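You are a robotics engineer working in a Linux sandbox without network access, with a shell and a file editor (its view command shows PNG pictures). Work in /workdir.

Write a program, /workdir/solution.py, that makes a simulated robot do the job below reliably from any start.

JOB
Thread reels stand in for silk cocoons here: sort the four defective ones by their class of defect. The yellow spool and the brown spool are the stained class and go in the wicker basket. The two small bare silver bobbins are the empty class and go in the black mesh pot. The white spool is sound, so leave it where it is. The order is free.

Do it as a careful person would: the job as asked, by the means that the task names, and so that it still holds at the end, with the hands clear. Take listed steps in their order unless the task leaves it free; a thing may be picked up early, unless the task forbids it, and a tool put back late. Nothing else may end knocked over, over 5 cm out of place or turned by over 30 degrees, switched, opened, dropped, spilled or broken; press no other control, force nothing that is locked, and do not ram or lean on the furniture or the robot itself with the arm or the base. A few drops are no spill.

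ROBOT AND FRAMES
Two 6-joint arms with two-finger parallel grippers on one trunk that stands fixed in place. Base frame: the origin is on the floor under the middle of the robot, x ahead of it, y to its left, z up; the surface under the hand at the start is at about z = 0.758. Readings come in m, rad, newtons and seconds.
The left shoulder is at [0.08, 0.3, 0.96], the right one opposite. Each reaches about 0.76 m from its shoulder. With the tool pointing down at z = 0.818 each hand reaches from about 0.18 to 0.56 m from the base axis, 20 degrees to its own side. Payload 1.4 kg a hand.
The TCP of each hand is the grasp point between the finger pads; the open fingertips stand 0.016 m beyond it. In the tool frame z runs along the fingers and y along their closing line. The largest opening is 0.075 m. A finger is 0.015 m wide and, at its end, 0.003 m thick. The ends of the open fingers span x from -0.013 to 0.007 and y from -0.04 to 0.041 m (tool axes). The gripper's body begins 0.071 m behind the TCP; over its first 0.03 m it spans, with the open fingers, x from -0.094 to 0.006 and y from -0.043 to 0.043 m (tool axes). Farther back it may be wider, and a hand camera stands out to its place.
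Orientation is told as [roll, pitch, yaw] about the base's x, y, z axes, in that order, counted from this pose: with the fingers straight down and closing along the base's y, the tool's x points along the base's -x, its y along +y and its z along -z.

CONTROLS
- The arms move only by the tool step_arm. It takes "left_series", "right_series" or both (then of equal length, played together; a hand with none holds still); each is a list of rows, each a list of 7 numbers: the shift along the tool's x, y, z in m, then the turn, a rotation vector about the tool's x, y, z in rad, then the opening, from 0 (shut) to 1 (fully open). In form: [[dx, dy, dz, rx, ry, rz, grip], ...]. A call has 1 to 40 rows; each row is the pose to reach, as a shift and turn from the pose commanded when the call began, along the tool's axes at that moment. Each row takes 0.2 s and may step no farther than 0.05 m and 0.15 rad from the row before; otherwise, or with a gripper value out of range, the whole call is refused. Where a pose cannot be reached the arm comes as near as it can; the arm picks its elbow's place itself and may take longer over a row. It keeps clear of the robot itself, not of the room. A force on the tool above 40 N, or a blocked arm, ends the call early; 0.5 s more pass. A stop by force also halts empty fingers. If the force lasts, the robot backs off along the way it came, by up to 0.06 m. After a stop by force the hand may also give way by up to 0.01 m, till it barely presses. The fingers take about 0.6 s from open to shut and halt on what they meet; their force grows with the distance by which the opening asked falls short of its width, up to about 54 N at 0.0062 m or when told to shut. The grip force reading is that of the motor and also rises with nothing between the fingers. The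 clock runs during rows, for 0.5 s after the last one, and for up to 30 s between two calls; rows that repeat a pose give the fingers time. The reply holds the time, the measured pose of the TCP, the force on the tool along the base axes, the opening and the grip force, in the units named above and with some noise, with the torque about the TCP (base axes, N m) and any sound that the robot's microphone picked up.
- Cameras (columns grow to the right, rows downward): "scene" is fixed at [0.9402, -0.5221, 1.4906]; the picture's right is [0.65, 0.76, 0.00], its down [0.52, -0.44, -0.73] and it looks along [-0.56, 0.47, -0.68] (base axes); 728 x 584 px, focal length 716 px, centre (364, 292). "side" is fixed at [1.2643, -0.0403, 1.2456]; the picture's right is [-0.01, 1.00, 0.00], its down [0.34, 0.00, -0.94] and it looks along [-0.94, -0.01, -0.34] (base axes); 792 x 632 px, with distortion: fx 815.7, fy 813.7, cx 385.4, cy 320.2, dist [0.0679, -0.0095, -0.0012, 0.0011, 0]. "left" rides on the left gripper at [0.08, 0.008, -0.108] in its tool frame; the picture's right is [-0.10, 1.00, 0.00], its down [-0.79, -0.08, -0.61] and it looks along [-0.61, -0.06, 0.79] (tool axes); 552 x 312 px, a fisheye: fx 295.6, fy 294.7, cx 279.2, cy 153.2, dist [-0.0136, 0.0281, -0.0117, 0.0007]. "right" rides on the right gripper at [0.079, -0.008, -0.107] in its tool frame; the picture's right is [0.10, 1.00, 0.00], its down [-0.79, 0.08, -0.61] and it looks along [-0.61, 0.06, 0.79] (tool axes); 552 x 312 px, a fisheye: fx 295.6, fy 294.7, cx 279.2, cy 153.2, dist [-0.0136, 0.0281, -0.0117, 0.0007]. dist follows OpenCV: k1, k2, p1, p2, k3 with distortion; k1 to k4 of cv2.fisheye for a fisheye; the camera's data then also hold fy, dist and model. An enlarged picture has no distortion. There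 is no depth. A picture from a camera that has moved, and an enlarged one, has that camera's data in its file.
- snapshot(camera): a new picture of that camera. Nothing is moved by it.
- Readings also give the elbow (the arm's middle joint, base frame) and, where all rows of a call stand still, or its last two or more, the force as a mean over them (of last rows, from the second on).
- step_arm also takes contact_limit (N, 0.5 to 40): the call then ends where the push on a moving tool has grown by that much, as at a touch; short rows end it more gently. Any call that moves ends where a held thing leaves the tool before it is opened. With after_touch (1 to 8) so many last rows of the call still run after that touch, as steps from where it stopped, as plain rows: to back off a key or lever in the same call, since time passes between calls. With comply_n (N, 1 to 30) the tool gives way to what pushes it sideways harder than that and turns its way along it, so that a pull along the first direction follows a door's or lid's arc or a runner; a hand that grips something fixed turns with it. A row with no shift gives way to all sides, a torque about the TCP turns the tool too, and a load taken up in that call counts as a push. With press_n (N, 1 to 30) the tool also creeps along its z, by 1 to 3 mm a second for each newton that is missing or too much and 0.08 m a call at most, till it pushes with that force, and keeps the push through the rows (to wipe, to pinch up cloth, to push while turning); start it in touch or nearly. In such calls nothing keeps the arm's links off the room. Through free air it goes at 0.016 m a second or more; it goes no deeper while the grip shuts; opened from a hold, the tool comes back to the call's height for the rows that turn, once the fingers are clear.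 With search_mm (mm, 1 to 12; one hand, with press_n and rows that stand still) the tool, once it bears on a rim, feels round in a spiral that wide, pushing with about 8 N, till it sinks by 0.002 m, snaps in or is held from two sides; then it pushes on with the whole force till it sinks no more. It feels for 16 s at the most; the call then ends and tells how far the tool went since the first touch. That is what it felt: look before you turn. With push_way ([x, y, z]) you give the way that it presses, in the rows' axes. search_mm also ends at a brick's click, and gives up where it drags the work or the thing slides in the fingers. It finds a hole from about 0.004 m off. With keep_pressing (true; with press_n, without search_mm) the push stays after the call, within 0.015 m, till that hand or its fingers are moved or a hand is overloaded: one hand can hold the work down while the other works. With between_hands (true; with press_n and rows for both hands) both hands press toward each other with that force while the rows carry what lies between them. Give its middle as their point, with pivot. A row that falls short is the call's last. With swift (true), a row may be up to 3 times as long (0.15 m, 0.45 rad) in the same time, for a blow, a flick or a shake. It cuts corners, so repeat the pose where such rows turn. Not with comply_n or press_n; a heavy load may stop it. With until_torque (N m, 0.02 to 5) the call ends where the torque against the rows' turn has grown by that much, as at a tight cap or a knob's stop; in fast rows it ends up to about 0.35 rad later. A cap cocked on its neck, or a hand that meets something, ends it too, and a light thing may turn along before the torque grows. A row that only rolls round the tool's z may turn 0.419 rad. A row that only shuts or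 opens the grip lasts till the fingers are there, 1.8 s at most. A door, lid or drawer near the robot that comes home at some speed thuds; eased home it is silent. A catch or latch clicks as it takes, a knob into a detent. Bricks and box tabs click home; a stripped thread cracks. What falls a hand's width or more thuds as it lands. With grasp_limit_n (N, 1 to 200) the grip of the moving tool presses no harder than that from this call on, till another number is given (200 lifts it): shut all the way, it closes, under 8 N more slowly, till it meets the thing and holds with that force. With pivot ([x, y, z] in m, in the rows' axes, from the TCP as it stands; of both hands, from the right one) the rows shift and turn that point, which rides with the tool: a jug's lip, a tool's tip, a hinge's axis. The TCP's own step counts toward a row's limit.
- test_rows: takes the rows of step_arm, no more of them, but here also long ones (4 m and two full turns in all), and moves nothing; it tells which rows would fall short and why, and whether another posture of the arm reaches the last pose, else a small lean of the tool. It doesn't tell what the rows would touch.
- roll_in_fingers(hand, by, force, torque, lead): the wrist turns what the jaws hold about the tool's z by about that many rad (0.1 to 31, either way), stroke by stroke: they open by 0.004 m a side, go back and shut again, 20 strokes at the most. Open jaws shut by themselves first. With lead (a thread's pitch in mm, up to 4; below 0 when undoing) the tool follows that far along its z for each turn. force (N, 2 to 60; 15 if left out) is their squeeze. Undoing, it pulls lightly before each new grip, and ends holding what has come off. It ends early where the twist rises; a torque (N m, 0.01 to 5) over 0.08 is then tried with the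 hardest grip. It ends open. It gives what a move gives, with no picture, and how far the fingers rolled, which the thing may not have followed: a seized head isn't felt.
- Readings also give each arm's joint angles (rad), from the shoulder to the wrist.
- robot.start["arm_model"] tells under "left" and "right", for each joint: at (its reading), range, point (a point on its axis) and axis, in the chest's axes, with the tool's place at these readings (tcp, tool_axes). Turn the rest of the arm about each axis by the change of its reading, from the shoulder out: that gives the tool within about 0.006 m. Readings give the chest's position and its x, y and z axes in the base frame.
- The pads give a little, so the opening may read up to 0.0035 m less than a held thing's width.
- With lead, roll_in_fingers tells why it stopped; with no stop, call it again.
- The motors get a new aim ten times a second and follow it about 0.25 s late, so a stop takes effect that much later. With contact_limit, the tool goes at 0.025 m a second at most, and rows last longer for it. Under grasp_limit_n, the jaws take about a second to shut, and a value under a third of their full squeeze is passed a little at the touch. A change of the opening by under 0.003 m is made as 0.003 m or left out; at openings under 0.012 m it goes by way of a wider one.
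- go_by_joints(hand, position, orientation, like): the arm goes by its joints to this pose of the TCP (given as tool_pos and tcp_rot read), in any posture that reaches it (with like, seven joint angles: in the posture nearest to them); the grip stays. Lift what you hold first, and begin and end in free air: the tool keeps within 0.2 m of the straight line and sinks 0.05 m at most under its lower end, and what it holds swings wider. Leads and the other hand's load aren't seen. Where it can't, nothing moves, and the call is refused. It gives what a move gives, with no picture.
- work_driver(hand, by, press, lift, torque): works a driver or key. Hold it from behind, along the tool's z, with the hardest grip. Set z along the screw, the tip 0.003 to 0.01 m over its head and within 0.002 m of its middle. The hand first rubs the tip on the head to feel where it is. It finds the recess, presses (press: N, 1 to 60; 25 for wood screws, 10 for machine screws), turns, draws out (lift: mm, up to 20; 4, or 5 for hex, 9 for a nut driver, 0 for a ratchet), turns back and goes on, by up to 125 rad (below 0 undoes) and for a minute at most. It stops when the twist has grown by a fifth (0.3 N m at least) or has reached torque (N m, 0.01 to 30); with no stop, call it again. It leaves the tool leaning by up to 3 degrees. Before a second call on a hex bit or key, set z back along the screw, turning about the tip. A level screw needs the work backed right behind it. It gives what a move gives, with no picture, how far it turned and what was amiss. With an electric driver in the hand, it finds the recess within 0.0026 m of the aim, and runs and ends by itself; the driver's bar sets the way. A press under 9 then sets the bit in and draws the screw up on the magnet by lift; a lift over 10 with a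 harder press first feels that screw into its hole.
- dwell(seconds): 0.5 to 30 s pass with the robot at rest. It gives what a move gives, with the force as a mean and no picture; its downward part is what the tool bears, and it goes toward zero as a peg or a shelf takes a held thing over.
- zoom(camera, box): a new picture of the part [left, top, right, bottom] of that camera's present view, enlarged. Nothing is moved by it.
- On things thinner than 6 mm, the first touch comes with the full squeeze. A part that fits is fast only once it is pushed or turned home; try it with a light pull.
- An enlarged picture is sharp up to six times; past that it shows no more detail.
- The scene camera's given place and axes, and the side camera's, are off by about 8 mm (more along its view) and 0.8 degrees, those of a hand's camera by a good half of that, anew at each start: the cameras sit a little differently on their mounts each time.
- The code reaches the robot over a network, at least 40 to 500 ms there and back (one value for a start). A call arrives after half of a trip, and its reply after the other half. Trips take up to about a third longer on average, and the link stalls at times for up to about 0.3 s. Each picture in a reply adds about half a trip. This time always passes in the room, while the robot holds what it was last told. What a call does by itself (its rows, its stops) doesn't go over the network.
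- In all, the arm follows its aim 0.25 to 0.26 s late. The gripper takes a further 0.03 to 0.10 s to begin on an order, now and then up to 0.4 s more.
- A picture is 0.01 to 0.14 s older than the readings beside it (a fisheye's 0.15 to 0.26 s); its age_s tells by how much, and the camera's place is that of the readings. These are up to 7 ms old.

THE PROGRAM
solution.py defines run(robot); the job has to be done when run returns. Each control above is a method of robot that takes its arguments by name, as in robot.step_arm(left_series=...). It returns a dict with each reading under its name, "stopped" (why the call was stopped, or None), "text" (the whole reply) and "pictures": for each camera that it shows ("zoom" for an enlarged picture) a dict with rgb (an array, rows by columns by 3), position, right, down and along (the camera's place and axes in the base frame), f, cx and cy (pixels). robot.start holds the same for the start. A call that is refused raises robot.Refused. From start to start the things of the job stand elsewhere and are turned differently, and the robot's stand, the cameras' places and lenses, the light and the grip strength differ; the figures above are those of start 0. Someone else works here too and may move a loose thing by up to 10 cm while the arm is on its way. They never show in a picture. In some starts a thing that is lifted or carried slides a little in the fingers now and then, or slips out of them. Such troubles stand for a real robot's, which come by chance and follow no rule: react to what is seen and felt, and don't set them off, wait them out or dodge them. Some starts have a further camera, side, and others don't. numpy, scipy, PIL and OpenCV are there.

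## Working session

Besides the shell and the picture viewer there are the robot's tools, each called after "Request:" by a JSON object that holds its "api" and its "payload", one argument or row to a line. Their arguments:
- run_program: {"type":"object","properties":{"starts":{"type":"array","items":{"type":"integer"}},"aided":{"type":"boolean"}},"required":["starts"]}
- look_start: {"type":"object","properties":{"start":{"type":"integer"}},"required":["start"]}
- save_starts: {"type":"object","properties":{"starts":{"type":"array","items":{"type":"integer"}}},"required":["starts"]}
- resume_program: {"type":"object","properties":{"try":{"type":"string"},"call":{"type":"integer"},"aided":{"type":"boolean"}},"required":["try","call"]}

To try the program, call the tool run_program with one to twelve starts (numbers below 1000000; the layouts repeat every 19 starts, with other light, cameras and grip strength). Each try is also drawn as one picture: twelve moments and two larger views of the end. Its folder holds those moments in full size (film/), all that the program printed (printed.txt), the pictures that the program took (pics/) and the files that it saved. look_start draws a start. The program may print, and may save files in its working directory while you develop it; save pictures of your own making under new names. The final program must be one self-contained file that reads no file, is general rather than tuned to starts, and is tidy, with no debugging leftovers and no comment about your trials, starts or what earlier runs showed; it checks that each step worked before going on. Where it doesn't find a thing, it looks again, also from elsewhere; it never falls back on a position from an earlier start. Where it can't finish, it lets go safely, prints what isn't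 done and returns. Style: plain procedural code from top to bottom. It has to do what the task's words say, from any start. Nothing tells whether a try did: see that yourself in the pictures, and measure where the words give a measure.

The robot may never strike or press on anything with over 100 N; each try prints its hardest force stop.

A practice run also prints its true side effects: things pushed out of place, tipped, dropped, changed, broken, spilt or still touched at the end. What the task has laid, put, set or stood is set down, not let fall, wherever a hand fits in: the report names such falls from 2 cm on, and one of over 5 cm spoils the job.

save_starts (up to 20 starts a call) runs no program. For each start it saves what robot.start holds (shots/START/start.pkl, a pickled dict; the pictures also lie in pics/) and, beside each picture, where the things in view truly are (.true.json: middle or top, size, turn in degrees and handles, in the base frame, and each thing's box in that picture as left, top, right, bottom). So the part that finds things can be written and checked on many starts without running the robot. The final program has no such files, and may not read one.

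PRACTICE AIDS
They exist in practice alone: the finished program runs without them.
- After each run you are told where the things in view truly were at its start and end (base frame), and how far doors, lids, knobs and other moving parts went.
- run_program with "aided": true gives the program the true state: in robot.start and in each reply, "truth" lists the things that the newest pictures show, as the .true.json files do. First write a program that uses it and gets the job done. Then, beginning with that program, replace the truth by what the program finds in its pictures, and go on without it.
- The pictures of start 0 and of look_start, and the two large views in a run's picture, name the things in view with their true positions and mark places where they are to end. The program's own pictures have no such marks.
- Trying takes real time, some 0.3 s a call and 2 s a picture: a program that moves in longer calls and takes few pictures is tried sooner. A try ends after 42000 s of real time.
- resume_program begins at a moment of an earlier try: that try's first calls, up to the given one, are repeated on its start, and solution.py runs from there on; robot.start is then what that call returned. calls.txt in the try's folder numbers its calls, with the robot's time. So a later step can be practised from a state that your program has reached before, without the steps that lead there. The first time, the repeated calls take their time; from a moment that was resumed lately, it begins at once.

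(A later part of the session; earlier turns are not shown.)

Request:
{"api": "run_program", "payload": {
  "starts": [110,111,112,113,114,115,116,117,118],
  "aided": false
}}

```text
start 110: the program ran to its end; ended at 298 s after 189 calls; force stops 0; side effects: none; picture: runs/022_start110/film.png
truly, at the start (base frame, m): empty bobbin middle [0.557, -0.195, 0.764], turned 70.0 degrees; pen pot middle [0.635, -0.066, 0.807], turned -130.0 degrees; empty bobbin middle [0.513, -0.023, 0.764], turned 127.0 degrees; brown thread spool middle [0.456, -0.177, 0.779], turned -42.0 degrees; finished-work basket middle [0.654, 0.199, 0.808], turned -145.0 degrees; yellow thread spool middle [0.646, -0.373, 0.779], turned 81.0 degrees; white thread spool middle [0.681, -0.317, 0.779], turned 67.0 degrees; middle table drawer middle [0.561, -0.25, 0.666], slid to 0.0 (shut 0.0, open 0.24); right table drawer middle [0.561, -0.53, 0.666], slid to 0.0 (shut 0.0, open 0.24); yellow marking chalk middle [0.617, -0.628, 0.761], turned -140.0 degrees; mobile phone middle [0.785, -0.165, 0.762], turned -86.0 degrees; cut ankara piece middle [0.813, -0.307, 0.758], its own corners [[0.713, -0.232, 0.758], [0.714, -0.379, 0.758], [0.91, -0.379, 0.758], [0.909, -0.231, 0.759]], 100% lying open
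truly, at the end (base frame, m): empty bobbin middle [0.625, -0.058, 0.768], turned -175.0 degrees; pen pot middle [0.635, -0.066, 0.807], turned -130.0 degrees; empty bobbin middle [0.651, -0.07, 0.768], turned 4.0 degrees; brown thread spool middle [0.59, 0.172, 0.787], turned 57.0 degrees; finished-work basket middle [0.654, 0.199, 0.808], turned -145.0 degrees; yellow thread spool middle [0.634, 0.204, 0.787], turned 58.0 degrees; white thread spool middle [0.681, -0.317, 0.779], turned 67.0 degrees; right table drawer middle [0.561, -0.53, 0.666], slid to 0.0 (shut 0.0, open 0.24); yellow marking chalk middle [0.617, -0.628, 0.761], turned -140.0 degrees
truly, parts that move: middle table drawer slides from 0 (shut) to 240 (open) mm: 0 at the start, 0 to 0 on the way, 0 at the end; right table drawer slides from 0 (shut) to 240 (open) mm: 0 at the start, 0 to 0 on the way, 0 at the end; stitch length lever turns from 30 (shut) to -28 (open) degrees: 22 at the start, 22 to 22 on the way, 22 at the end; hand crank turns from 0 (shut) to 360 (open) degrees: -0 at the start, -0 to -0 on the way, -0 at the end; hand wheel turns from 0 (shut) to 360 (open) degrees: -0 at the start, -0 to -0 on the way, -0 at the end; winder spindle turns from 0 (shut) to 360 (open) degrees: 0 at the start, 0 to 0 on the way, 0 at the end; thread take-up lever slides from -35 (shut) to 12 (open) mm: -0 at the start, -0 to -0 on the way, -0 at the end; needle bar slides from -3 (shut) to 29 (open) mm: 7.7 at the start, 7.7 to 7.7 on the way, 7.7 at the end

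start 111: the program ran to its end; ended at 325 s after 167 calls; force stops 0; side effects: none; picture: runs/022_start111/film.png
truly, at the start (base frame, m): empty bobbin middle [0.568, -0.198, 0.764], turned -59.0 degrees; pen pot middle [0.734, -0.029, 0.807], turned 86.0 degrees; empty bobbin middle [0.542, -0.131, 0.764], turned -90.0 degrees; brown thread spool middle [0.587, -0.035, 0.779], turned -12.0 degrees; finished-work basket middle [0.653, 0.22, 0.808], turned -161.0 degrees; yellow thread spool middle [0.473, -0.379, 0.779], turned 40.0 degrees; white thread spool middle [0.625, -0.222, 0.779], turned -170.0 degrees; middle table drawer middle [0.561, -0.25, 0.666], slid to 0.0 (shut 0.0, open 0.24); right table drawer middle [0.561, -0.53, 0.666], slid to 0.0 (shut 0.0, open 0.24); yellow marking chalk middle [0.617, -0.628, 0.761], turned -140.0 degrees; mobile phone middle [0.785, -0.165, 0.762], turned -86.0 degrees; cut ankara piece middle [0.813, -0.307, 0.758], its own corners [[0.713, -0.232, 0.758], [0.714, -0.379, 0.758], [0.91, -0.379, 0.758], [0.909, -0.231, 0.759]], 100% lying open
truly, at the end (base frame, m): empty bobbin middle [0.731, -0.036, 0.771], turned 83.0 degrees; pen pot middle [0.734, -0.029, 0.807], turned 86.0 degrees; empty bobbin middle [0.711, -0.042, 0.771], turned 33.0 degrees; brown thread spool middle [0.694, 0.249, 0.787], turned 41.0 degrees; finished-work basket middle [0.653, 0.22, 0.808], turned -161.0 degrees; yellow thread spool middle [0.581, 0.19, 0.787], turned 149.0 degrees; white thread spool middle [0.625, -0.222, 0.779], turned -170.0 degrees; right table drawer middle [0.561, -0.53, 0.666], slid to 0.0 (shut 0.0, open 0.24); yellow marking chalk middle [0.617, -0.628, 0.761], turned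 -140.0 degrees
truly, parts that move: middle table drawer slides from 0 (shut) to 240 (open) mm: 0 at the start, 0 to 0 on the way, 0 at the end; right table drawer slides from 0 (shut) to 240 (open) mm: 0 at the start, 0 to 0 on the way, 0 at the end; stitch length lever turns from 30 (shut) to -28 (open) degrees: 22 at the start, 22 to 22 on the way, 22 at the end; hand crank turns from 0 (shut) to 360 (open) degrees: -0 at the start, -0 to -0 on the way, -0 at the end; hand wheel turns from 0 (shut) to 360 (open) degrees: -0 at the start, -0 to -0 on the way, -0 at the end; winder spindle turns from 0 (shut) to 360 (open) degrees: 0 at the start, 0 to 0 on the way, 0 at the end; thread take-up lever slides from -35 (shut) to 12 (open) mm: -0 at the start, -0 to -0 on the way, -0 at the end; needle bar slides from -3 (shut) to 29 (open) mm: 7.7 at the start, 7.7 to 7.7 on the way, 7.7 at the end

start 112: the program ran to its end; ended at 257 s after 172 calls; force stops 0; side effects: none; picture: runs/022_start112/film.png
truly, at the start (base frame, m): empty bobbin middle [0.471, -0.315, 0.764], turned 27.0 degrees; pen pot middle [0.674, -0.091, 0.807], turned -26.0 degrees; empty bobbin middle [0.425, -0.316, 0.764], turned -86.0 degrees; brown thread spool middle [0.39, -0.062, 0.779], turned -90.0 degrees; finished-work basket middle [0.644, 0.175, 0.809], turned 95.0 degrees; yellow thread spool middle [0.573, -0.448, 0.779], turned 42.0 degrees; white thread spool middle [0.612, -0.297, 0.779], turned 6.0 degrees; right table drawer middle [0.511, -0.58, 0.666], slid to 0.0 (shut 0.0, open 0.24); yellow marking chalk middle [0.567, -0.678, 0.761], turned -140.0 degrees; middle table drawer middle [0.511, -0.3, 0.666], slid to 0.0 (shut 0.0,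 open 0.24)
truly, at the end (base frame, m): empty bobbin middle [0.683, -0.087, 0.768], turned -37.0 degrees; pen pot middle [0.673, -0.091, 0.807], turned -26.0 degrees; empty bobbin middle [0.677, -0.07, 0.771], turned -150.0 degrees; brown thread spool middle [0.627, 0.163, 0.788], turned -42.0 degrees; finished-work basket middle [0.645, 0.174, 0.809], turned 94.0 degrees; yellow thread spool middle [0.629, 0.226, 0.788], turned 148.0 degrees; white thread spool middle [0.612, -0.297, 0.779], turned 6.0 degrees; right table drawer middle [0.511, -0.58, 0.666], slid to 0.0 (shut 0.0, open 0.24); yellow marking chalk middle [0.567, -0.678, 0.761], turned -140.0 degrees; middle table drawer middle [0.511, -0.3, 0.666], slid to 0.0 (shut 0.0, open 0.24)
truly, parts that move: right table drawer slides from 0 (shut) to 240 (open) mm: 0 at the start, 0 to 0 on the way, 0 at the end; middle table drawer slides from 0 (shut) to 240 (open) mm: 0 at the start, 0 to 0 on the way, 0 at the end; left table drawer slides from 0 (shut) to 240 (open) mm: 0 at the start, 0 to 0 on the way, 0 at the end; stitch length lever turns from 30 (shut) to -28 (open) degrees: 22 at the start, 22 to 22 on the way, 22 at the end; winder spindle turns from 0 (shut) to 360 (open) degrees: 0 at the start, 0 to 0 on the way, 0 at the end; needle bar slides from -3 (shut) to 29 (open) mm: 7.7 at the start, 7.7 to 7.7 on the way, 7.7 at the end; foot pressure screw turns from -180 (shut) to 180 (open) degrees: 0 at the start, 0 to 0 on the way, 0 at the end; hand wheel turns from 0 (shut) to 360 (open) degrees: -0 at the start, -0 to -0 on the way, -0 at the end

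start 113: the program ran to its end; ended at 398 s after 199 calls; force stops 0; side effects: none; picture: runs/022_start113/film.png
truly, at the start (base frame, m): empty bobbin middle [0.485, -0.182, 0.764], turned -7.0 degrees; pen pot middle [0.722, -0.015, 0.807], turned -90.0 degrees; empty bobbin middle [0.543, -0.074, 0.764], turned 139.0 degrees; brown thread spool middle [0.496, -0.093, 0.779], turned -14.0 degrees; finished-work basket middle [0.636, 0.243, 0.808], turned -69.0 degrees; yellow thread spool middle [0.523, -0.339, 0.779], turned -171.0 degrees; white thread spool middle [0.533, -0.291, 0.779], turned 69.0 degrees; middle table drawer middle [0.561, -0.25, 0.666], slid to 0.0 (shut 0.0, open 0.24); right table drawer middle [0.561, -0.53, 0.666], slid to 0.0 (shut 0.0, open 0.24); yellow marking chalk middle [0.617, -0.628, 0.761], turned -140.0 degrees; mobile phone middle [0.785, -0.165, 0.762], turned -86.0 degrees; cut ankara piece middle [0.813, -0.307, 0.758], its own corners [[0.713, -0.232, 0.758], [0.714, -0.379, 0.758], [0.91, -0.379, 0.758], [0.909, -0.231, 0.759]], 100% lying open
truly, at the end (base frame, m): empty bobbin middle [0.728, -0.026, 0.768], turned 67.0 degrees; pen pot middle [0.721, -0.015, 0.807], turned -89.0 degrees; empty bobbin middle [0.739, -0.002, 0.771], turned 50.0 degrees; brown thread spool middle [0.669, 0.177, 0.787], turned -25.0 degrees; finished-work basket middle [0.636, 0.243, 0.808], turned -69.0 degrees; yellow thread spool middle [0.595, 0.265, 0.787], turned -142.0 degrees; white thread spool middle [0.533, -0.291, 0.779], turned 69.0 degrees; right table drawer middle [0.561, -0.53, 0.666], slid to 0.0 (shut 0.0, open 0.24); yellow marking chalk middle [0.617, -0.628, 0.761], turned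 -140.0 degrees
truly, parts that move: middle table drawer slides from 0 (shut) to 240 (open) mm: 0 at the start, 0 to 0 on the way, 0 at the end; right table drawer slides from 0 (shut) to 240 (open) mm: 0 at the start, 0 to 0 on the way, 0 at the end; stitch length lever turns from 30 (shut) to -28 (open) degrees: 22 at the start, 22 to 22 on the way, 22 at the end; hand crank turns from 0 (shut) to 360 (open) degrees: -0 at the start, -0 to -0 on the way, -0 at the end; hand wheel turns from 0 (shut) to 360 (open) degrees: -0 at the start, -0 to -0 on the way, -0 at the end; winder spindle turns from 0 (shut) to 360 (open) degrees: 0 at the start, 0 to 0 on the way, 0 at the end; bobbin winder lever turns from 0 (shut) to 50 (open) degrees: 0 at the start, 0 to 0 on the way, 0 at the end; needle bar slides from -3 (shut) to 29 (open) mm: 7.7 at the start, 7.7 to 7.7 on the way, 7.7 at the end
Looking again: the stained spool is not to be seen where it was
Looking again: the stained spool is not to be seen where it was
Looking again: the stained spool is not to be seen where it was
Looking again: the stained spool is not to be seen where it was
Looking again: the stained spool is not to be seen where it was

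start 114: the program ran to its end; ended at 299 s after 164 calls; force stops 0; side effects: none; picture: runs/022_start114/film.png
truly, at the start (base frame, m): empty bobbin middle [0.433, -0.227, 0.764], turned 173.0 degrees; pen pot middle [0.646, -0.04, 0.807], turned -83.0 degrees; empty bobbin middle [0.506, -0.164, 0.764], turned 158.0 degrees; brown thread spool middle [0.413, -0.154, 0.779], turned 133.0 degrees; finished-work basket middle [0.602, 0.174, 0.808], turned -176.0 degrees; yellow thread spool middle [0.386, -0.376, 0.779], turned 166.0 degrees; white thread spool middle [0.572, -0.332, 0.779], turned -136.0 degrees; middle table drawer middle [0.461, -0.25, 0.666], slid to 0.0 (shut 0.0, open 0.24); right table drawer middle [0.461, -0.53, 0.666], slid to 0.0 (shut 0.0, open 0.24); cut ankara piece middle [0.713, -0.307, 0.758], its own corners [[0.613, -0.232, 0.758], [0.614, -0.379, 0.758], [0.81, -0.379, 0.758], [0.809, -0.231, 0.759]], 100% lying open; mobile phone middle [0.685, -0.165, 0.762], turned -86.0 degrees; yellow marking chalk middle [0.517, -0.628, 0.761], turned -140.0 degrees; quilted lining piece middle [0.712, -0.476, 0.759], its own corners [[0.616, -0.396, 0.758], [0.608, -0.544, 0.758], [0.806, -0.555, 0.759], [0.813, -0.406, 0.759]], 100% lying open; phone pouch middle [0.795, 0.409, 0.765], its own corners [[0.637, 0.444, 0.759], [0.637, 0.35, 0.759], [0.908, 0.343, 0.761], [0.927, 0.474, 0.764]], 100% lying open
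truly, at the end (base frame, m): empty bobbin middle [0.64, -0.015, 0.768], turned -110.0 degrees; pen pot middle [0.646, -0.04, 0.807], turned -83.0 degrees; empty bobbin middle [0.659, -0.018, 0.771], turned 119.0 degrees; brown thread spool middle [0.675, 0.173, 0.787], turned -173.0 degrees; finished-work basket middle [0.602, 0.174, 0.808], turned -176.0 degrees; yellow thread spool middle [0.532, 0.161, 0.787], turned -99.0 degrees; white thread spool middle [0.572, -0.332, 0.779], turned -136.0 degrees; yellow marking chalk middle [0.517, -0.628, 0.761], turned -140.0 degrees; right table drawer middle [0.461, -0.53, 0.666], slid to 0.0 (shut 0.0, open 0.24)
truly, parts that move: middle table drawer slides from 0 (shut) to 240 (open) mm: 0 at the start, 0 to 0 on the way, 0 at the end; right table drawer slides from 0 (shut) to 240 (open) mm: 0 at the start, 0 to 0 on the way, 0 at the end; left table drawer slides from 0 (shut) to 240 (open) mm: 0 at the start, 0 to 0 on the way, 0 at the end; stitch length lever turns from 30 (shut) to -28 (open) degrees: 22 at the start, 22 to 22 on the way, 22 at the end; winder spindle turns from 0 (shut) to 360 (open) degrees: 0 at the start, 0 to 0 on the way, 0 at the end; hand wheel turns from 0 (shut) to 360 (open) degrees: -0 at the start, -0 to -0 on the way, -0 at the end; bobbin winder lever turns from 0 (shut) to 50 (open) degrees: 0 at the start, 0 to 0 on the way, 0 at the end; foot pressure screw turns from -180 (shut) to 180 (open) degrees: 0 at the start, 0 to 0 on the way, 0 at the end

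start 115: the program ran to its end; ended at 213 s after 139 calls; force stops 0; side effects: none; picture: runs/022_start115/film.png
truly, at the start (base frame, m): empty bobbin middle [0.558, -0.104, 0.764], turned -35.0 degrees; pen pot middle [0.552, -0.02, 0.807], turned 93.0 degrees; empty bobbin middle [0.403, -0.078, 0.764], turned 104.0 degrees; brown thread spool middle [0.451, -0.084, 0.779], turned 126.0 degrees; finished-work basket middle [0.595, 0.245, 0.808], turned -49.0 degrees; yellow thread spool middle [0.414, -0.223, 0.779], turned 80.0 degrees; white thread spool middle [0.614, -0.11, 0.779], turned 5.0 degrees; middle table drawer middle [0.511, -0.2, 0.666], slid to 0.0 (shut 0.0, open 0.24); right table drawer middle [0.511, -0.48, 0.666], slid to 0.0 (shut 0.0, open 0.24); yellow marking chalk middle [0.567, -0.578, 0.761], turned -140.0 degrees; cut ankara piece middle [0.763, -0.257, 0.758], its own corners [[0.663, -0.182, 0.758], [0.664, -0.329, 0.758], [0.86, -0.329, 0.758], [0.859, -0.181, 0.759]], 100% lying open; mobile phone middle [0.735, -0.115, 0.762], turned -86.0 degrees; quilted lining piece middle [0.762, -0.426, 0.759], its own corners [[0.666, -0.346, 0.758], [0.658, -0.494, 0.758], [0.856, -0.505, 0.759], [0.863, -0.356, 0.759]], 100% lying open
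truly, at the end (base frame, m): empty bobbin middle [0.568, -0.028, 0.771], turned -117.0 degrees; pen pot middle [0.552, -0.022, 0.807], turned 93.0 degrees; empty bobbin middle [0.533, -0.016, 0.768], turned -94.0 degrees; brown thread spool middle [0.537, 0.256, 0.787], turned -147.0 degrees; finished-work basket middle [0.595, 0.245, 0.808], turned -49.0 degrees; yellow thread spool middle [0.648, 0.186, 0.787], turned 87.0 degrees; white thread spool middle [0.614, -0.11, 0.779], turned 5.0 degrees; yellow marking chalk middle [0.567, -0.578, 0.761], turned -140.0 degrees; right table drawer middle [0.511, -0.48, 0.666], slid to 0.0 (shut 0.0, open 0.24)
truly, parts that move: middle table drawer slides from 0 (shut) to 240 (open) mm: 0 at the start, 0 to 0 on the way, 0 at the end; right table drawer slides from 0 (shut) to 240 (open) mm: 0 at the start, 0 to 0 on the way, 0 at the end; stitch length lever turns from 30 (shut) to -28 (open) degrees: 22 at the start, 22 to 22 on the way, 22 at the end; winder spindle turns from 0 (shut) to 360 (open) degrees: 0 at the start, 0 to 0 on the way, 0 at the end; hand wheel turns from 0 (shut) to 360 (open) degrees: -0 at the start, -0 to -0 on the way, -0 at the end; bobbin winder lever turns from 0 (shut) to 50 (open) degrees: 0 at the start, 0 to 0 on the way, 0 at the end; hand crank turns from 0 (shut) to 360 (open) degrees: -0 at the start, -0 to -0 on the way, -0 at the end; presser foot slides from 0 (shut) to 10 (open) mm: 1 at the start, 1 to 1 on the way, 1 at the end

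start 116: the program ran to its end; ended at 298 s after 170 calls; force stops 0; side effects: none; picture: runs/022_start116/film.png
truly, at the start (base frame, m): empty bobbin middle [0.549, -0.064, 0.764], turned 151.0 degrees; pen pot middle [0.613, 0.035, 0.807], turned -23.0 degrees; empty bobbin middle [0.581, -0.222, 0.764], turned -66.0 degrees; brown thread spool middle [0.507, 0.077, 0.779], turned -150.0 degrees; finished-work basket middle [0.585, 0.34, 0.809], turned 86.0 degrees; yellow thread spool middle [0.532, -0.269, 0.779], turned -79.0 degrees; white thread spool middle [0.483, -0.229, 0.779], turned -178.0 degrees; middle table drawer middle [0.511, -0.2, 0.666], slid to 0.0 (shut 0.0, open 0.24); right table drawer middle [0.511, -0.48, 0.666], slid to 0.0 (shut 0.0, open 0.24); yellow marking chalk middle [0.567, -0.578, 0.761], turned -140.0 degrees; cut ankara piece middle [0.763, -0.257, 0.758], its own corners [[0.663, -0.182, 0.758], [0.664, -0.329, 0.758], [0.86, -0.329, 0.758], [0.859, -0.181, 0.759]], 100% lying open; mobile phone middle [0.735, -0.115, 0.762], turned -86.0 degrees; quilted lining piece middle [0.762, -0.426, 0.759], its own corners [[0.666, -0.346, 0.758], [0.658, -0.494, 0.758], [0.856, -0.505, 0.759], [0.863, -0.356, 0.759]], 100% lying open
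truly, at the end (base frame, m): empty bobbin middle [0.612, 0.038, 0.768], turned -48.0 degrees; pen pot middle [0.613, 0.035, 0.807], turned -22.0 degrees; empty bobbin middle [0.595, 0.051, 0.768], turned -101.0 degrees; brown thread spool middle [0.557, 0.301, 0.788], turned -115.0 degrees; finished-work basket middle [0.585, 0.34, 0.809], turned 86.0 degrees; yellow thread spool middle [0.555, 0.365, 0.788], turned 8.0 degrees; white thread spool middle [0.483, -0.229, 0.779], turned -178.0 degrees; yellow marking chalk middle [0.567, -0.578, 0.761], turned -140.0 degrees; right table drawer middle [0.511, -0.48, 0.666], slid to 0.0 (shut 0.0, open 0.24)
truly, parts that move: middle table drawer slides from 0 (shut) to 240 (open) mm: 0 at the start, 0 to 0 on the way, 0 at the end; right table drawer slides from 0 (shut) to 240 (open) mm: 0 at the start, 0 to 0 on the way, 0 at the end; needle bar slides from -3 (shut) to 29 (open) mm: 7.7 at the start, 7.7 to 7.7 on the way, 7.7 at the end; stitch length lever turns from 30 (shut) to -28 (open) degrees: 22 at the start, 22 to 22 on the way, 22 at the end; foot pressure screw turns from -180 (shut) to 180 (open) degrees: 0 at the start, 0 to 0 on the way, 0 at the end; thread tension dial turns from -120 (shut) to 120 (open) degrees: 0 at the start, 0 to 0 on the way, 0 at the end; presser foot slides from 0 (shut) to 10 (open) mm: 1 at the start, 1 to 1 on the way, 1 at the end; presser foot lever turns from 0 (shut) to 80 (open) degrees: -0 at the start, -0 to -0 on the way, -0 at the end

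start 117: the program ran to its end; ended at 270 s after 175 calls; force stops 0; side effects: none; picture: runs/022_start117/film.png
truly, at the start (base frame, m): empty bobbin middle [0.589, -0.075, 0.764], turned 126.0 degrees; pen pot middle [0.634, 0.04, 0.807], turned -19.0 degrees; empty bobbin middle [0.56, -0.123, 0.764], turned 157.0 degrees; brown thread spool middle [0.509, -0.073, 0.779], turned -170.0 degrees; finished-work basket middle [0.611, 0.256, 0.808], turned -171.0 degrees; yellow thread spool middle [0.524, -0.338, 0.779], turned 80.0 degrees; white thread spool middle [0.572, -0.283, 0.779], turned -54.0 degrees; middle table drawer middle [0.561, -0.2, 0.666], slid to 0.0 (shut 0.0, open 0.24); right table drawer middle [0.561, -0.48, 0.666], slid to 0.0 (shut 0.0, open 0.24); yellow marking chalk middle [0.617, -0.578, 0.761], turned -140.0 degrees; cut ankara piece middle [0.813, -0.257, 0.758], its own corners [[0.713, -0.182, 0.758], [0.714, -0.329, 0.758], [0.91, -0.329, 0.758], [0.909, -0.181, 0.759]], 100% lying open; mobile phone middle [0.785, -0.115, 0.762], turned -86.0 degrees
truly, at the end (base frame, m): empty bobbin middle [0.634, 0.037, 0.78], turned 135.0 degrees; pen pot middle [0.634, 0.04, 0.807], turned -19.0 degrees; empty bobbin middle [0.633, 0.044, 0.768], turned -147.0 degrees; brown thread spool middle [0.674, 0.258, 0.787], turned -120.0 degrees; finished-work basket middle [0.611, 0.256, 0.808], turned -171.0 degrees; yellow thread spool middle [0.535, 0.231, 0.787], turned 118.0 degrees; white thread spool middle [0.572, -0.283, 0.779], turned -54.0 degrees; yellow marking chalk middle [0.617, -0.578, 0.761], turned -140.0 degrees; right table drawer middle [0.561, -0.48, 0.666], slid to 0.0 (shut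 0.0, open 0.24)
truly, parts that move: middle table drawer slides from 0 (shut) to 240 (open) mm: 0 at the start, 0 to 0 on the way, 0 at the end; right table drawer slides from 0 (shut) to 240 (open) mm: 0 at the start, 0 to 0 on the way, 0 at the end; stitch length lever turns from 30 (shut) to -28 (open) degrees: 22 at the start, 22 to 22 on the way, 22 at the end; winder spindle turns from 0 (shut) to 360 (open) degrees: 0 at the start, 0 to 0 on the way, 0 at the end; needle bar slides from -3 (shut) to 29 (open) mm: 7.7 at the start, 7.7 to 7.7 on the way, 7.7 at the end; hand wheel turns from 0 (shut) to 360 (open) degrees: -0 at the start, -0 to -0 on the way, -0 at the end; foot pressure screw turns from -180 (shut) to 180 (open) degrees: 0 at the start, 0 to 0 on the way, 0 at the end; bobbin winder lever turns from 0 (shut) to 50 (open) degrees: 0 at the start, 0 to 0 on the way, 0 at the end

start 118: the program ran to its end; ended at 324 s after 204 calls; force stops 0; side effects: none; picture: runs/022_start118/film.png
truly, at the start (base frame, m): empty bobbin middle [0.517, -0.34, 0.764], turned 164.0 degrees; pen pot middle [0.677, -0.078, 0.807], turned -123.0 degrees; empty bobbin middle [0.539, -0.095, 0.764], turned 90.0 degrees; brown thread spool middle [0.517, -0.201, 0.779], turned 170.0 degrees; finished-work basket middle [0.584, 0.194, 0.808], turned 109.0 degrees; yellow thread spool middle [0.506, -0.42, 0.779], turned 129.0 degrees; white thread spool middle [0.677, -0.318, 0.779], turned 31.0 degrees; right table drawer middle [0.561, -0.58, 0.666], slid to 0.0 (shut 0.0, open 0.24); yellow marking chalk middle [0.617, -0.678, 0.761], turned -140.0 degrees
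truly, at the end (base frame, m): empty bobbin middle [0.657, -0.081, 0.771], turned -165.0 degrees; pen pot middle [0.677, -0.078, 0.807], turned -123.0 degrees; empty bobbin middle [0.685, -0.081, 0.771], turned -77.0 degrees; brown thread spool middle [0.607, 0.147, 0.787], turned -178.0 degrees; finished-work basket middle [0.585, 0.198, 0.808], turned 109.0 degrees; yellow thread spool middle [0.562, 0.202, 0.787], turned -115.0 degrees; white thread spool middle [0.677, -0.318, 0.779], turned 31.0 degrees; right table drawer middle [0.561, -0.58, 0.666], slid to 0.0 (shut 0.0, open 0.24); yellow marking chalk middle [0.617, -0.678, 0.761], turned -140.0 degrees
truly, parts that move: right table drawer slides from 0 (shut) to 240 (open) mm: 0 at the start, 0 to 0 on the way, 0 at the end; left table drawer slides from 0 (shut) to 240 (open) mm: 0 at the start, 0 to 0 on the way, 0 at the end; middle table drawer slides from 0 (shut) to 240 (open) mm: 0 at the start, 0 to 0 on the way, 0 at the end; stitch length lever turns from 30 (shut) to -28 (open) degrees: 22 at the start, 22 to 22 on the way, 22 at the end; winder spindle turns from 0 (shut) to 360 (open) degrees: 0 at the start, 0 to 0 on the way, 0 at the end; hand wheel turns from 0 (shut) to 360 (open) degrees: -0 at the start, -0 to -0 on the way, -0 at the end; needle bar slides from -3 (shut) to 29 (open) mm: 7.7 at the start, 7.7 to 7.7 on the way, 7.7 at the end; presser foot slides from 0 (shut) to 10 (open) mm: 1 at the start, 1 to 1 on the way, 1 at the end
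```

```bash
cd /workdir && cat runs/022_start113/printed.txt; ls runs/022_start113 runs/022_start113/film; ls runs/022_start113/pics | grep png | tr '\n' ' '; echo; grep -n "not to be seen" solution.py; grep -nE "^def |^[A-Z_]+ = " solution.py | head -200
```

```text
Looking again: the stained spool is not to be seen where it was
Looking again: the stained spool is not to be seen where it was
Looking again: the stained spool is not to be seen where it was
Looking again: the stained spool is not to be seen where it was
Looking again: the stained spool is not to be seen where it was
runs/022_start113:
calls.txt
film
film.png
pics
printed.txt
solution.py

runs/022_start113/film:
00_0s.png
01_28s.png
02_57s.png
03_83s.png
04_110s.png
05_136s.png
06_174s.png
07_210s.png
08_254s.png
09_303s.png
10_357s.png
11_398s.png
000_left.png 000_right.png 000_scene.png 000_side.png 006_scene.png 007_zoom.png 008_zoom.png 009_zoom.png 010_scene.png 011_zoom.png 012_zoom.png 013_zoom.png 014_zoom.png 015_zoom.png 018_zoom.png 019_left.png 020_zoom.png 022_zoom.png 028_scene.png 029_zoom.png 032_zoom.png 034_zoom.png 040_scene.png 041_zoom.png 044_zoom.png 046_zoom.png 052_scene.png 053_zoom.png 056_zoom.png 059_scene.png 060_zoom.png 063_zoom.png 065_scene.png 066_zoom.png 069_zoom.png 070_right.png 071_zoom.png 073_zoom.png 075_zoom.png 079_zoom.png 083_zoom.png 087_right.png 088_zoom.png 099_scene.png 102_zoom.png 105_zoom.png 108_zoom.png 110_zoom.png 115_zoom.png 118_scene.png 120_zoom.png 130_scene.png 131_zoom.png 133_zoom.png 135_zoom.png 138_zoom.png 140_zoom.png 145_zoom.png 147_right.png 148_zoom.png 160_scene.png 161_zoom.png 163_zoom.png 165_zoom.png 169_zoom.png 171_zoom.png 175_zoom.png 180_zoom.png 187_zoom.png 191_scene.png 192_zoom.png 193_zoom.png 195_zoom.png 197_zoom.png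 204_zoom.png 208_zoom.png 211_zoom.png 214_scene.png 216_zoom.png 226_scene.png 227_zoom.png 228_zoom.png 
1041:    raise Setback(f"the {reel['kind']} is not to be seen where it was")
1069:        raise Setback("the table is not to be seen")
16:UP = np.array([0.0, 0.0, 1.0])
19:TABLE = 0.758
20:WOOD_TINT = (0.45, 0.39)
21:WORK_AREA = ([0.56, -0.05], [0.28, 0.55])
24:SPOOL = {"radius": 0.014, "height": 0.043, "flange": 0.0027, "core": 0.0127, "hole": 0.0034}
25:BOBBIN = {"radius": 0.010, "height": 0.012, "flange": 0.0008, "core": 0.0034, "hole": 0.003}
26:SHAPES = {"stained spool": SPOOL, "white spool": SPOOL, "bobbin": BOBBIN}
27:STOCK = {"stained spool": 2, "white spool": 1, "bobbin": 2}
28:CONTAINER = {"stained spool": "basket", "bobbin": "pot"}
29:LEAST_STAIN = 0.21
35:FINGERS_DOWN = np.diag([-1.0, 1.0, -1.0])
36:SIDE = {"left": 1, "right": -1}
37:FULL_OPENING = 0.075
38:GRIP_FORCE = 20
43:HAND_CAMERA = np.array([0.080, 0.008, -0.108])
44:FINGER_OUTLINE = np.array([[-0.025, 0.0001, -0.005], [-0.0055, 0, 0.016], [0.0065, 0, 0.016],
46:FINGER_SECTIONS = [(0.016, -0.006, 0.003), (0.007, -0.014, 0.005), (-0.002, -0.022, 0.006),
49:WRIST = np.array([-0.044, 0.0, -0.167])
51:ROUNDS = 30
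60:def unit(v):
64:def turn(rotvec):
68:def camera_axes(pic):
73:def project(pic, points):
90:def in_picture(pic, pixels, border=0):
95:def sample(image, pixels):
104:def fit_outline(pic, outline, start, spread, reach, slack=0.0004):
143:def edge_score(pic, points, tangents, seen, slack):
155:def colours(pic, points):
163:def is_wood(pic, points):
168:def colour_cast(pic):
178:def grid(centre, half, step, z):
184:def ring(count):
190:def peaks(places, scores, least, apart, most):
202:def reel_frame(centres, axis, eye):
210:def beside_near_flange(shape, points, cap, axis, eye):
216:def mirrors_table(shape, axis):
221:def reel_outline(shape, centres, axis, eye, count):
244:def flange_score(pic, shape, centres, axis):
255:def reel_stain(pic, shape, centre, axis):
288:def fit_reel(pic, shape, centre, axis):
315:def find_standing(pic, shape, centre, half, floor):
329:def find_lying(pic, shape, centre, half, floor):
356:def find_reels(pic, centre, half, floor=TABLE, finders=(find_standing,)):
369:def rim_score(pic, feet):
385:def foot_score(pic, feet):
397:def find_pot(pic, centre, half):
418:def basket_ring(pose, half, z):
426:def find_basket(pic):
460:def tool_axes(yaw, tilt):
465:def other(hand):
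469:def angle_between(yaw, another):
473:def bearing(job, hand, point):
478:def spare_reach(job, hand, position, axes):
493:def raised(job, hand, pose, height):
505:def hand_points(opening, held=None):
517:def reel_points(reel):
524:def basket_depth(job, points):
532:def clearance(job, points, but=None):
555:def between(first, last, step, step_angle=0.13):
562:def swept(points, poses):
567:def way_clearance(job, points, first, last, but=None):
571:def stands(reel):
575:def view_clearance(job, pose, point, but):
580:def bare_share(job, point, radius):
585:def failures_at(job, reel):
589:def grasps(job, hand, reel):
629:def resting_pose(held, place, axes):
636:def best_set_down(job, grasp, places, costs, but):
666:def basket_set_down(job, grasp, but=None):
674:def table_set_down(job, grasp, taker, but=None):
691:def pot_release(job, grasp, twists, tilts, but=None):
714:def best_end(job, grasp, but=None):
733:def best_grasp(job, reel, ways):
746:def next_move(job):
762:def to_arm(job, hand, pose):
766:def read_pose(job, hand):
771:def map_pose(job, hand):
776:def jaw_width(job, hand):
780:def step_arm(job, hand, moves, **options):
788:def play(job, hand, poses, stride=0.025):
800:def settle(job, hand, pose, within, stride=0.012):
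812:def lower(job, hand, pose, within):
818:def set_grip(job, hand, opening, **options):
823:def travel(job, hand, goal, margin=0.025, least=0.0):
842:def park(job, hand):
852:def prepared(job, camera, pic, enlarged=False):
863:def picture(job, camera):
867:def overview(job):
874:def close_up(job, camera, point, radius):
885:def calibrate(job, hand):
906:def sight(job, camera, reel, doubt, other_axes=()):
934:def identify(job, camera, rough):
943:def align(job, hand, reel, seen, trust):
954:def look_from_above(job, hand, point, but=None, skip=0):
967:def register(job, hand, point):
977:def approach(job, hand, reel):
1001:def distance(reel, another):
1005:def floor_at(job, point):
1010:def at_rest(job, seen):
1024:def remember(job, seen):
1037:def lose_track(job, reel):
1044:def question(job, name, place):
1050:def confirmed(job, place):
1055:def gauge_scene(job):
1074:def survey(job):
1103:def lacking(job):
1110:def inspect(job, camera, point):
1127:def search(job):
1153:def pick(job, reel, grasp):
1183:def check_hold(job):
1192:def measure_hold(job):
1205:def let_go(job):
1217:def lift(job, hand, by):
1223:def set_down(job, end):
1257:def drop_in_pot(job, end):
1280:def deliver(job):
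1290:def sort_next(job):
1305:def new_job(robot):
1324:def wind_up(job):
1341:def run(robot):
```

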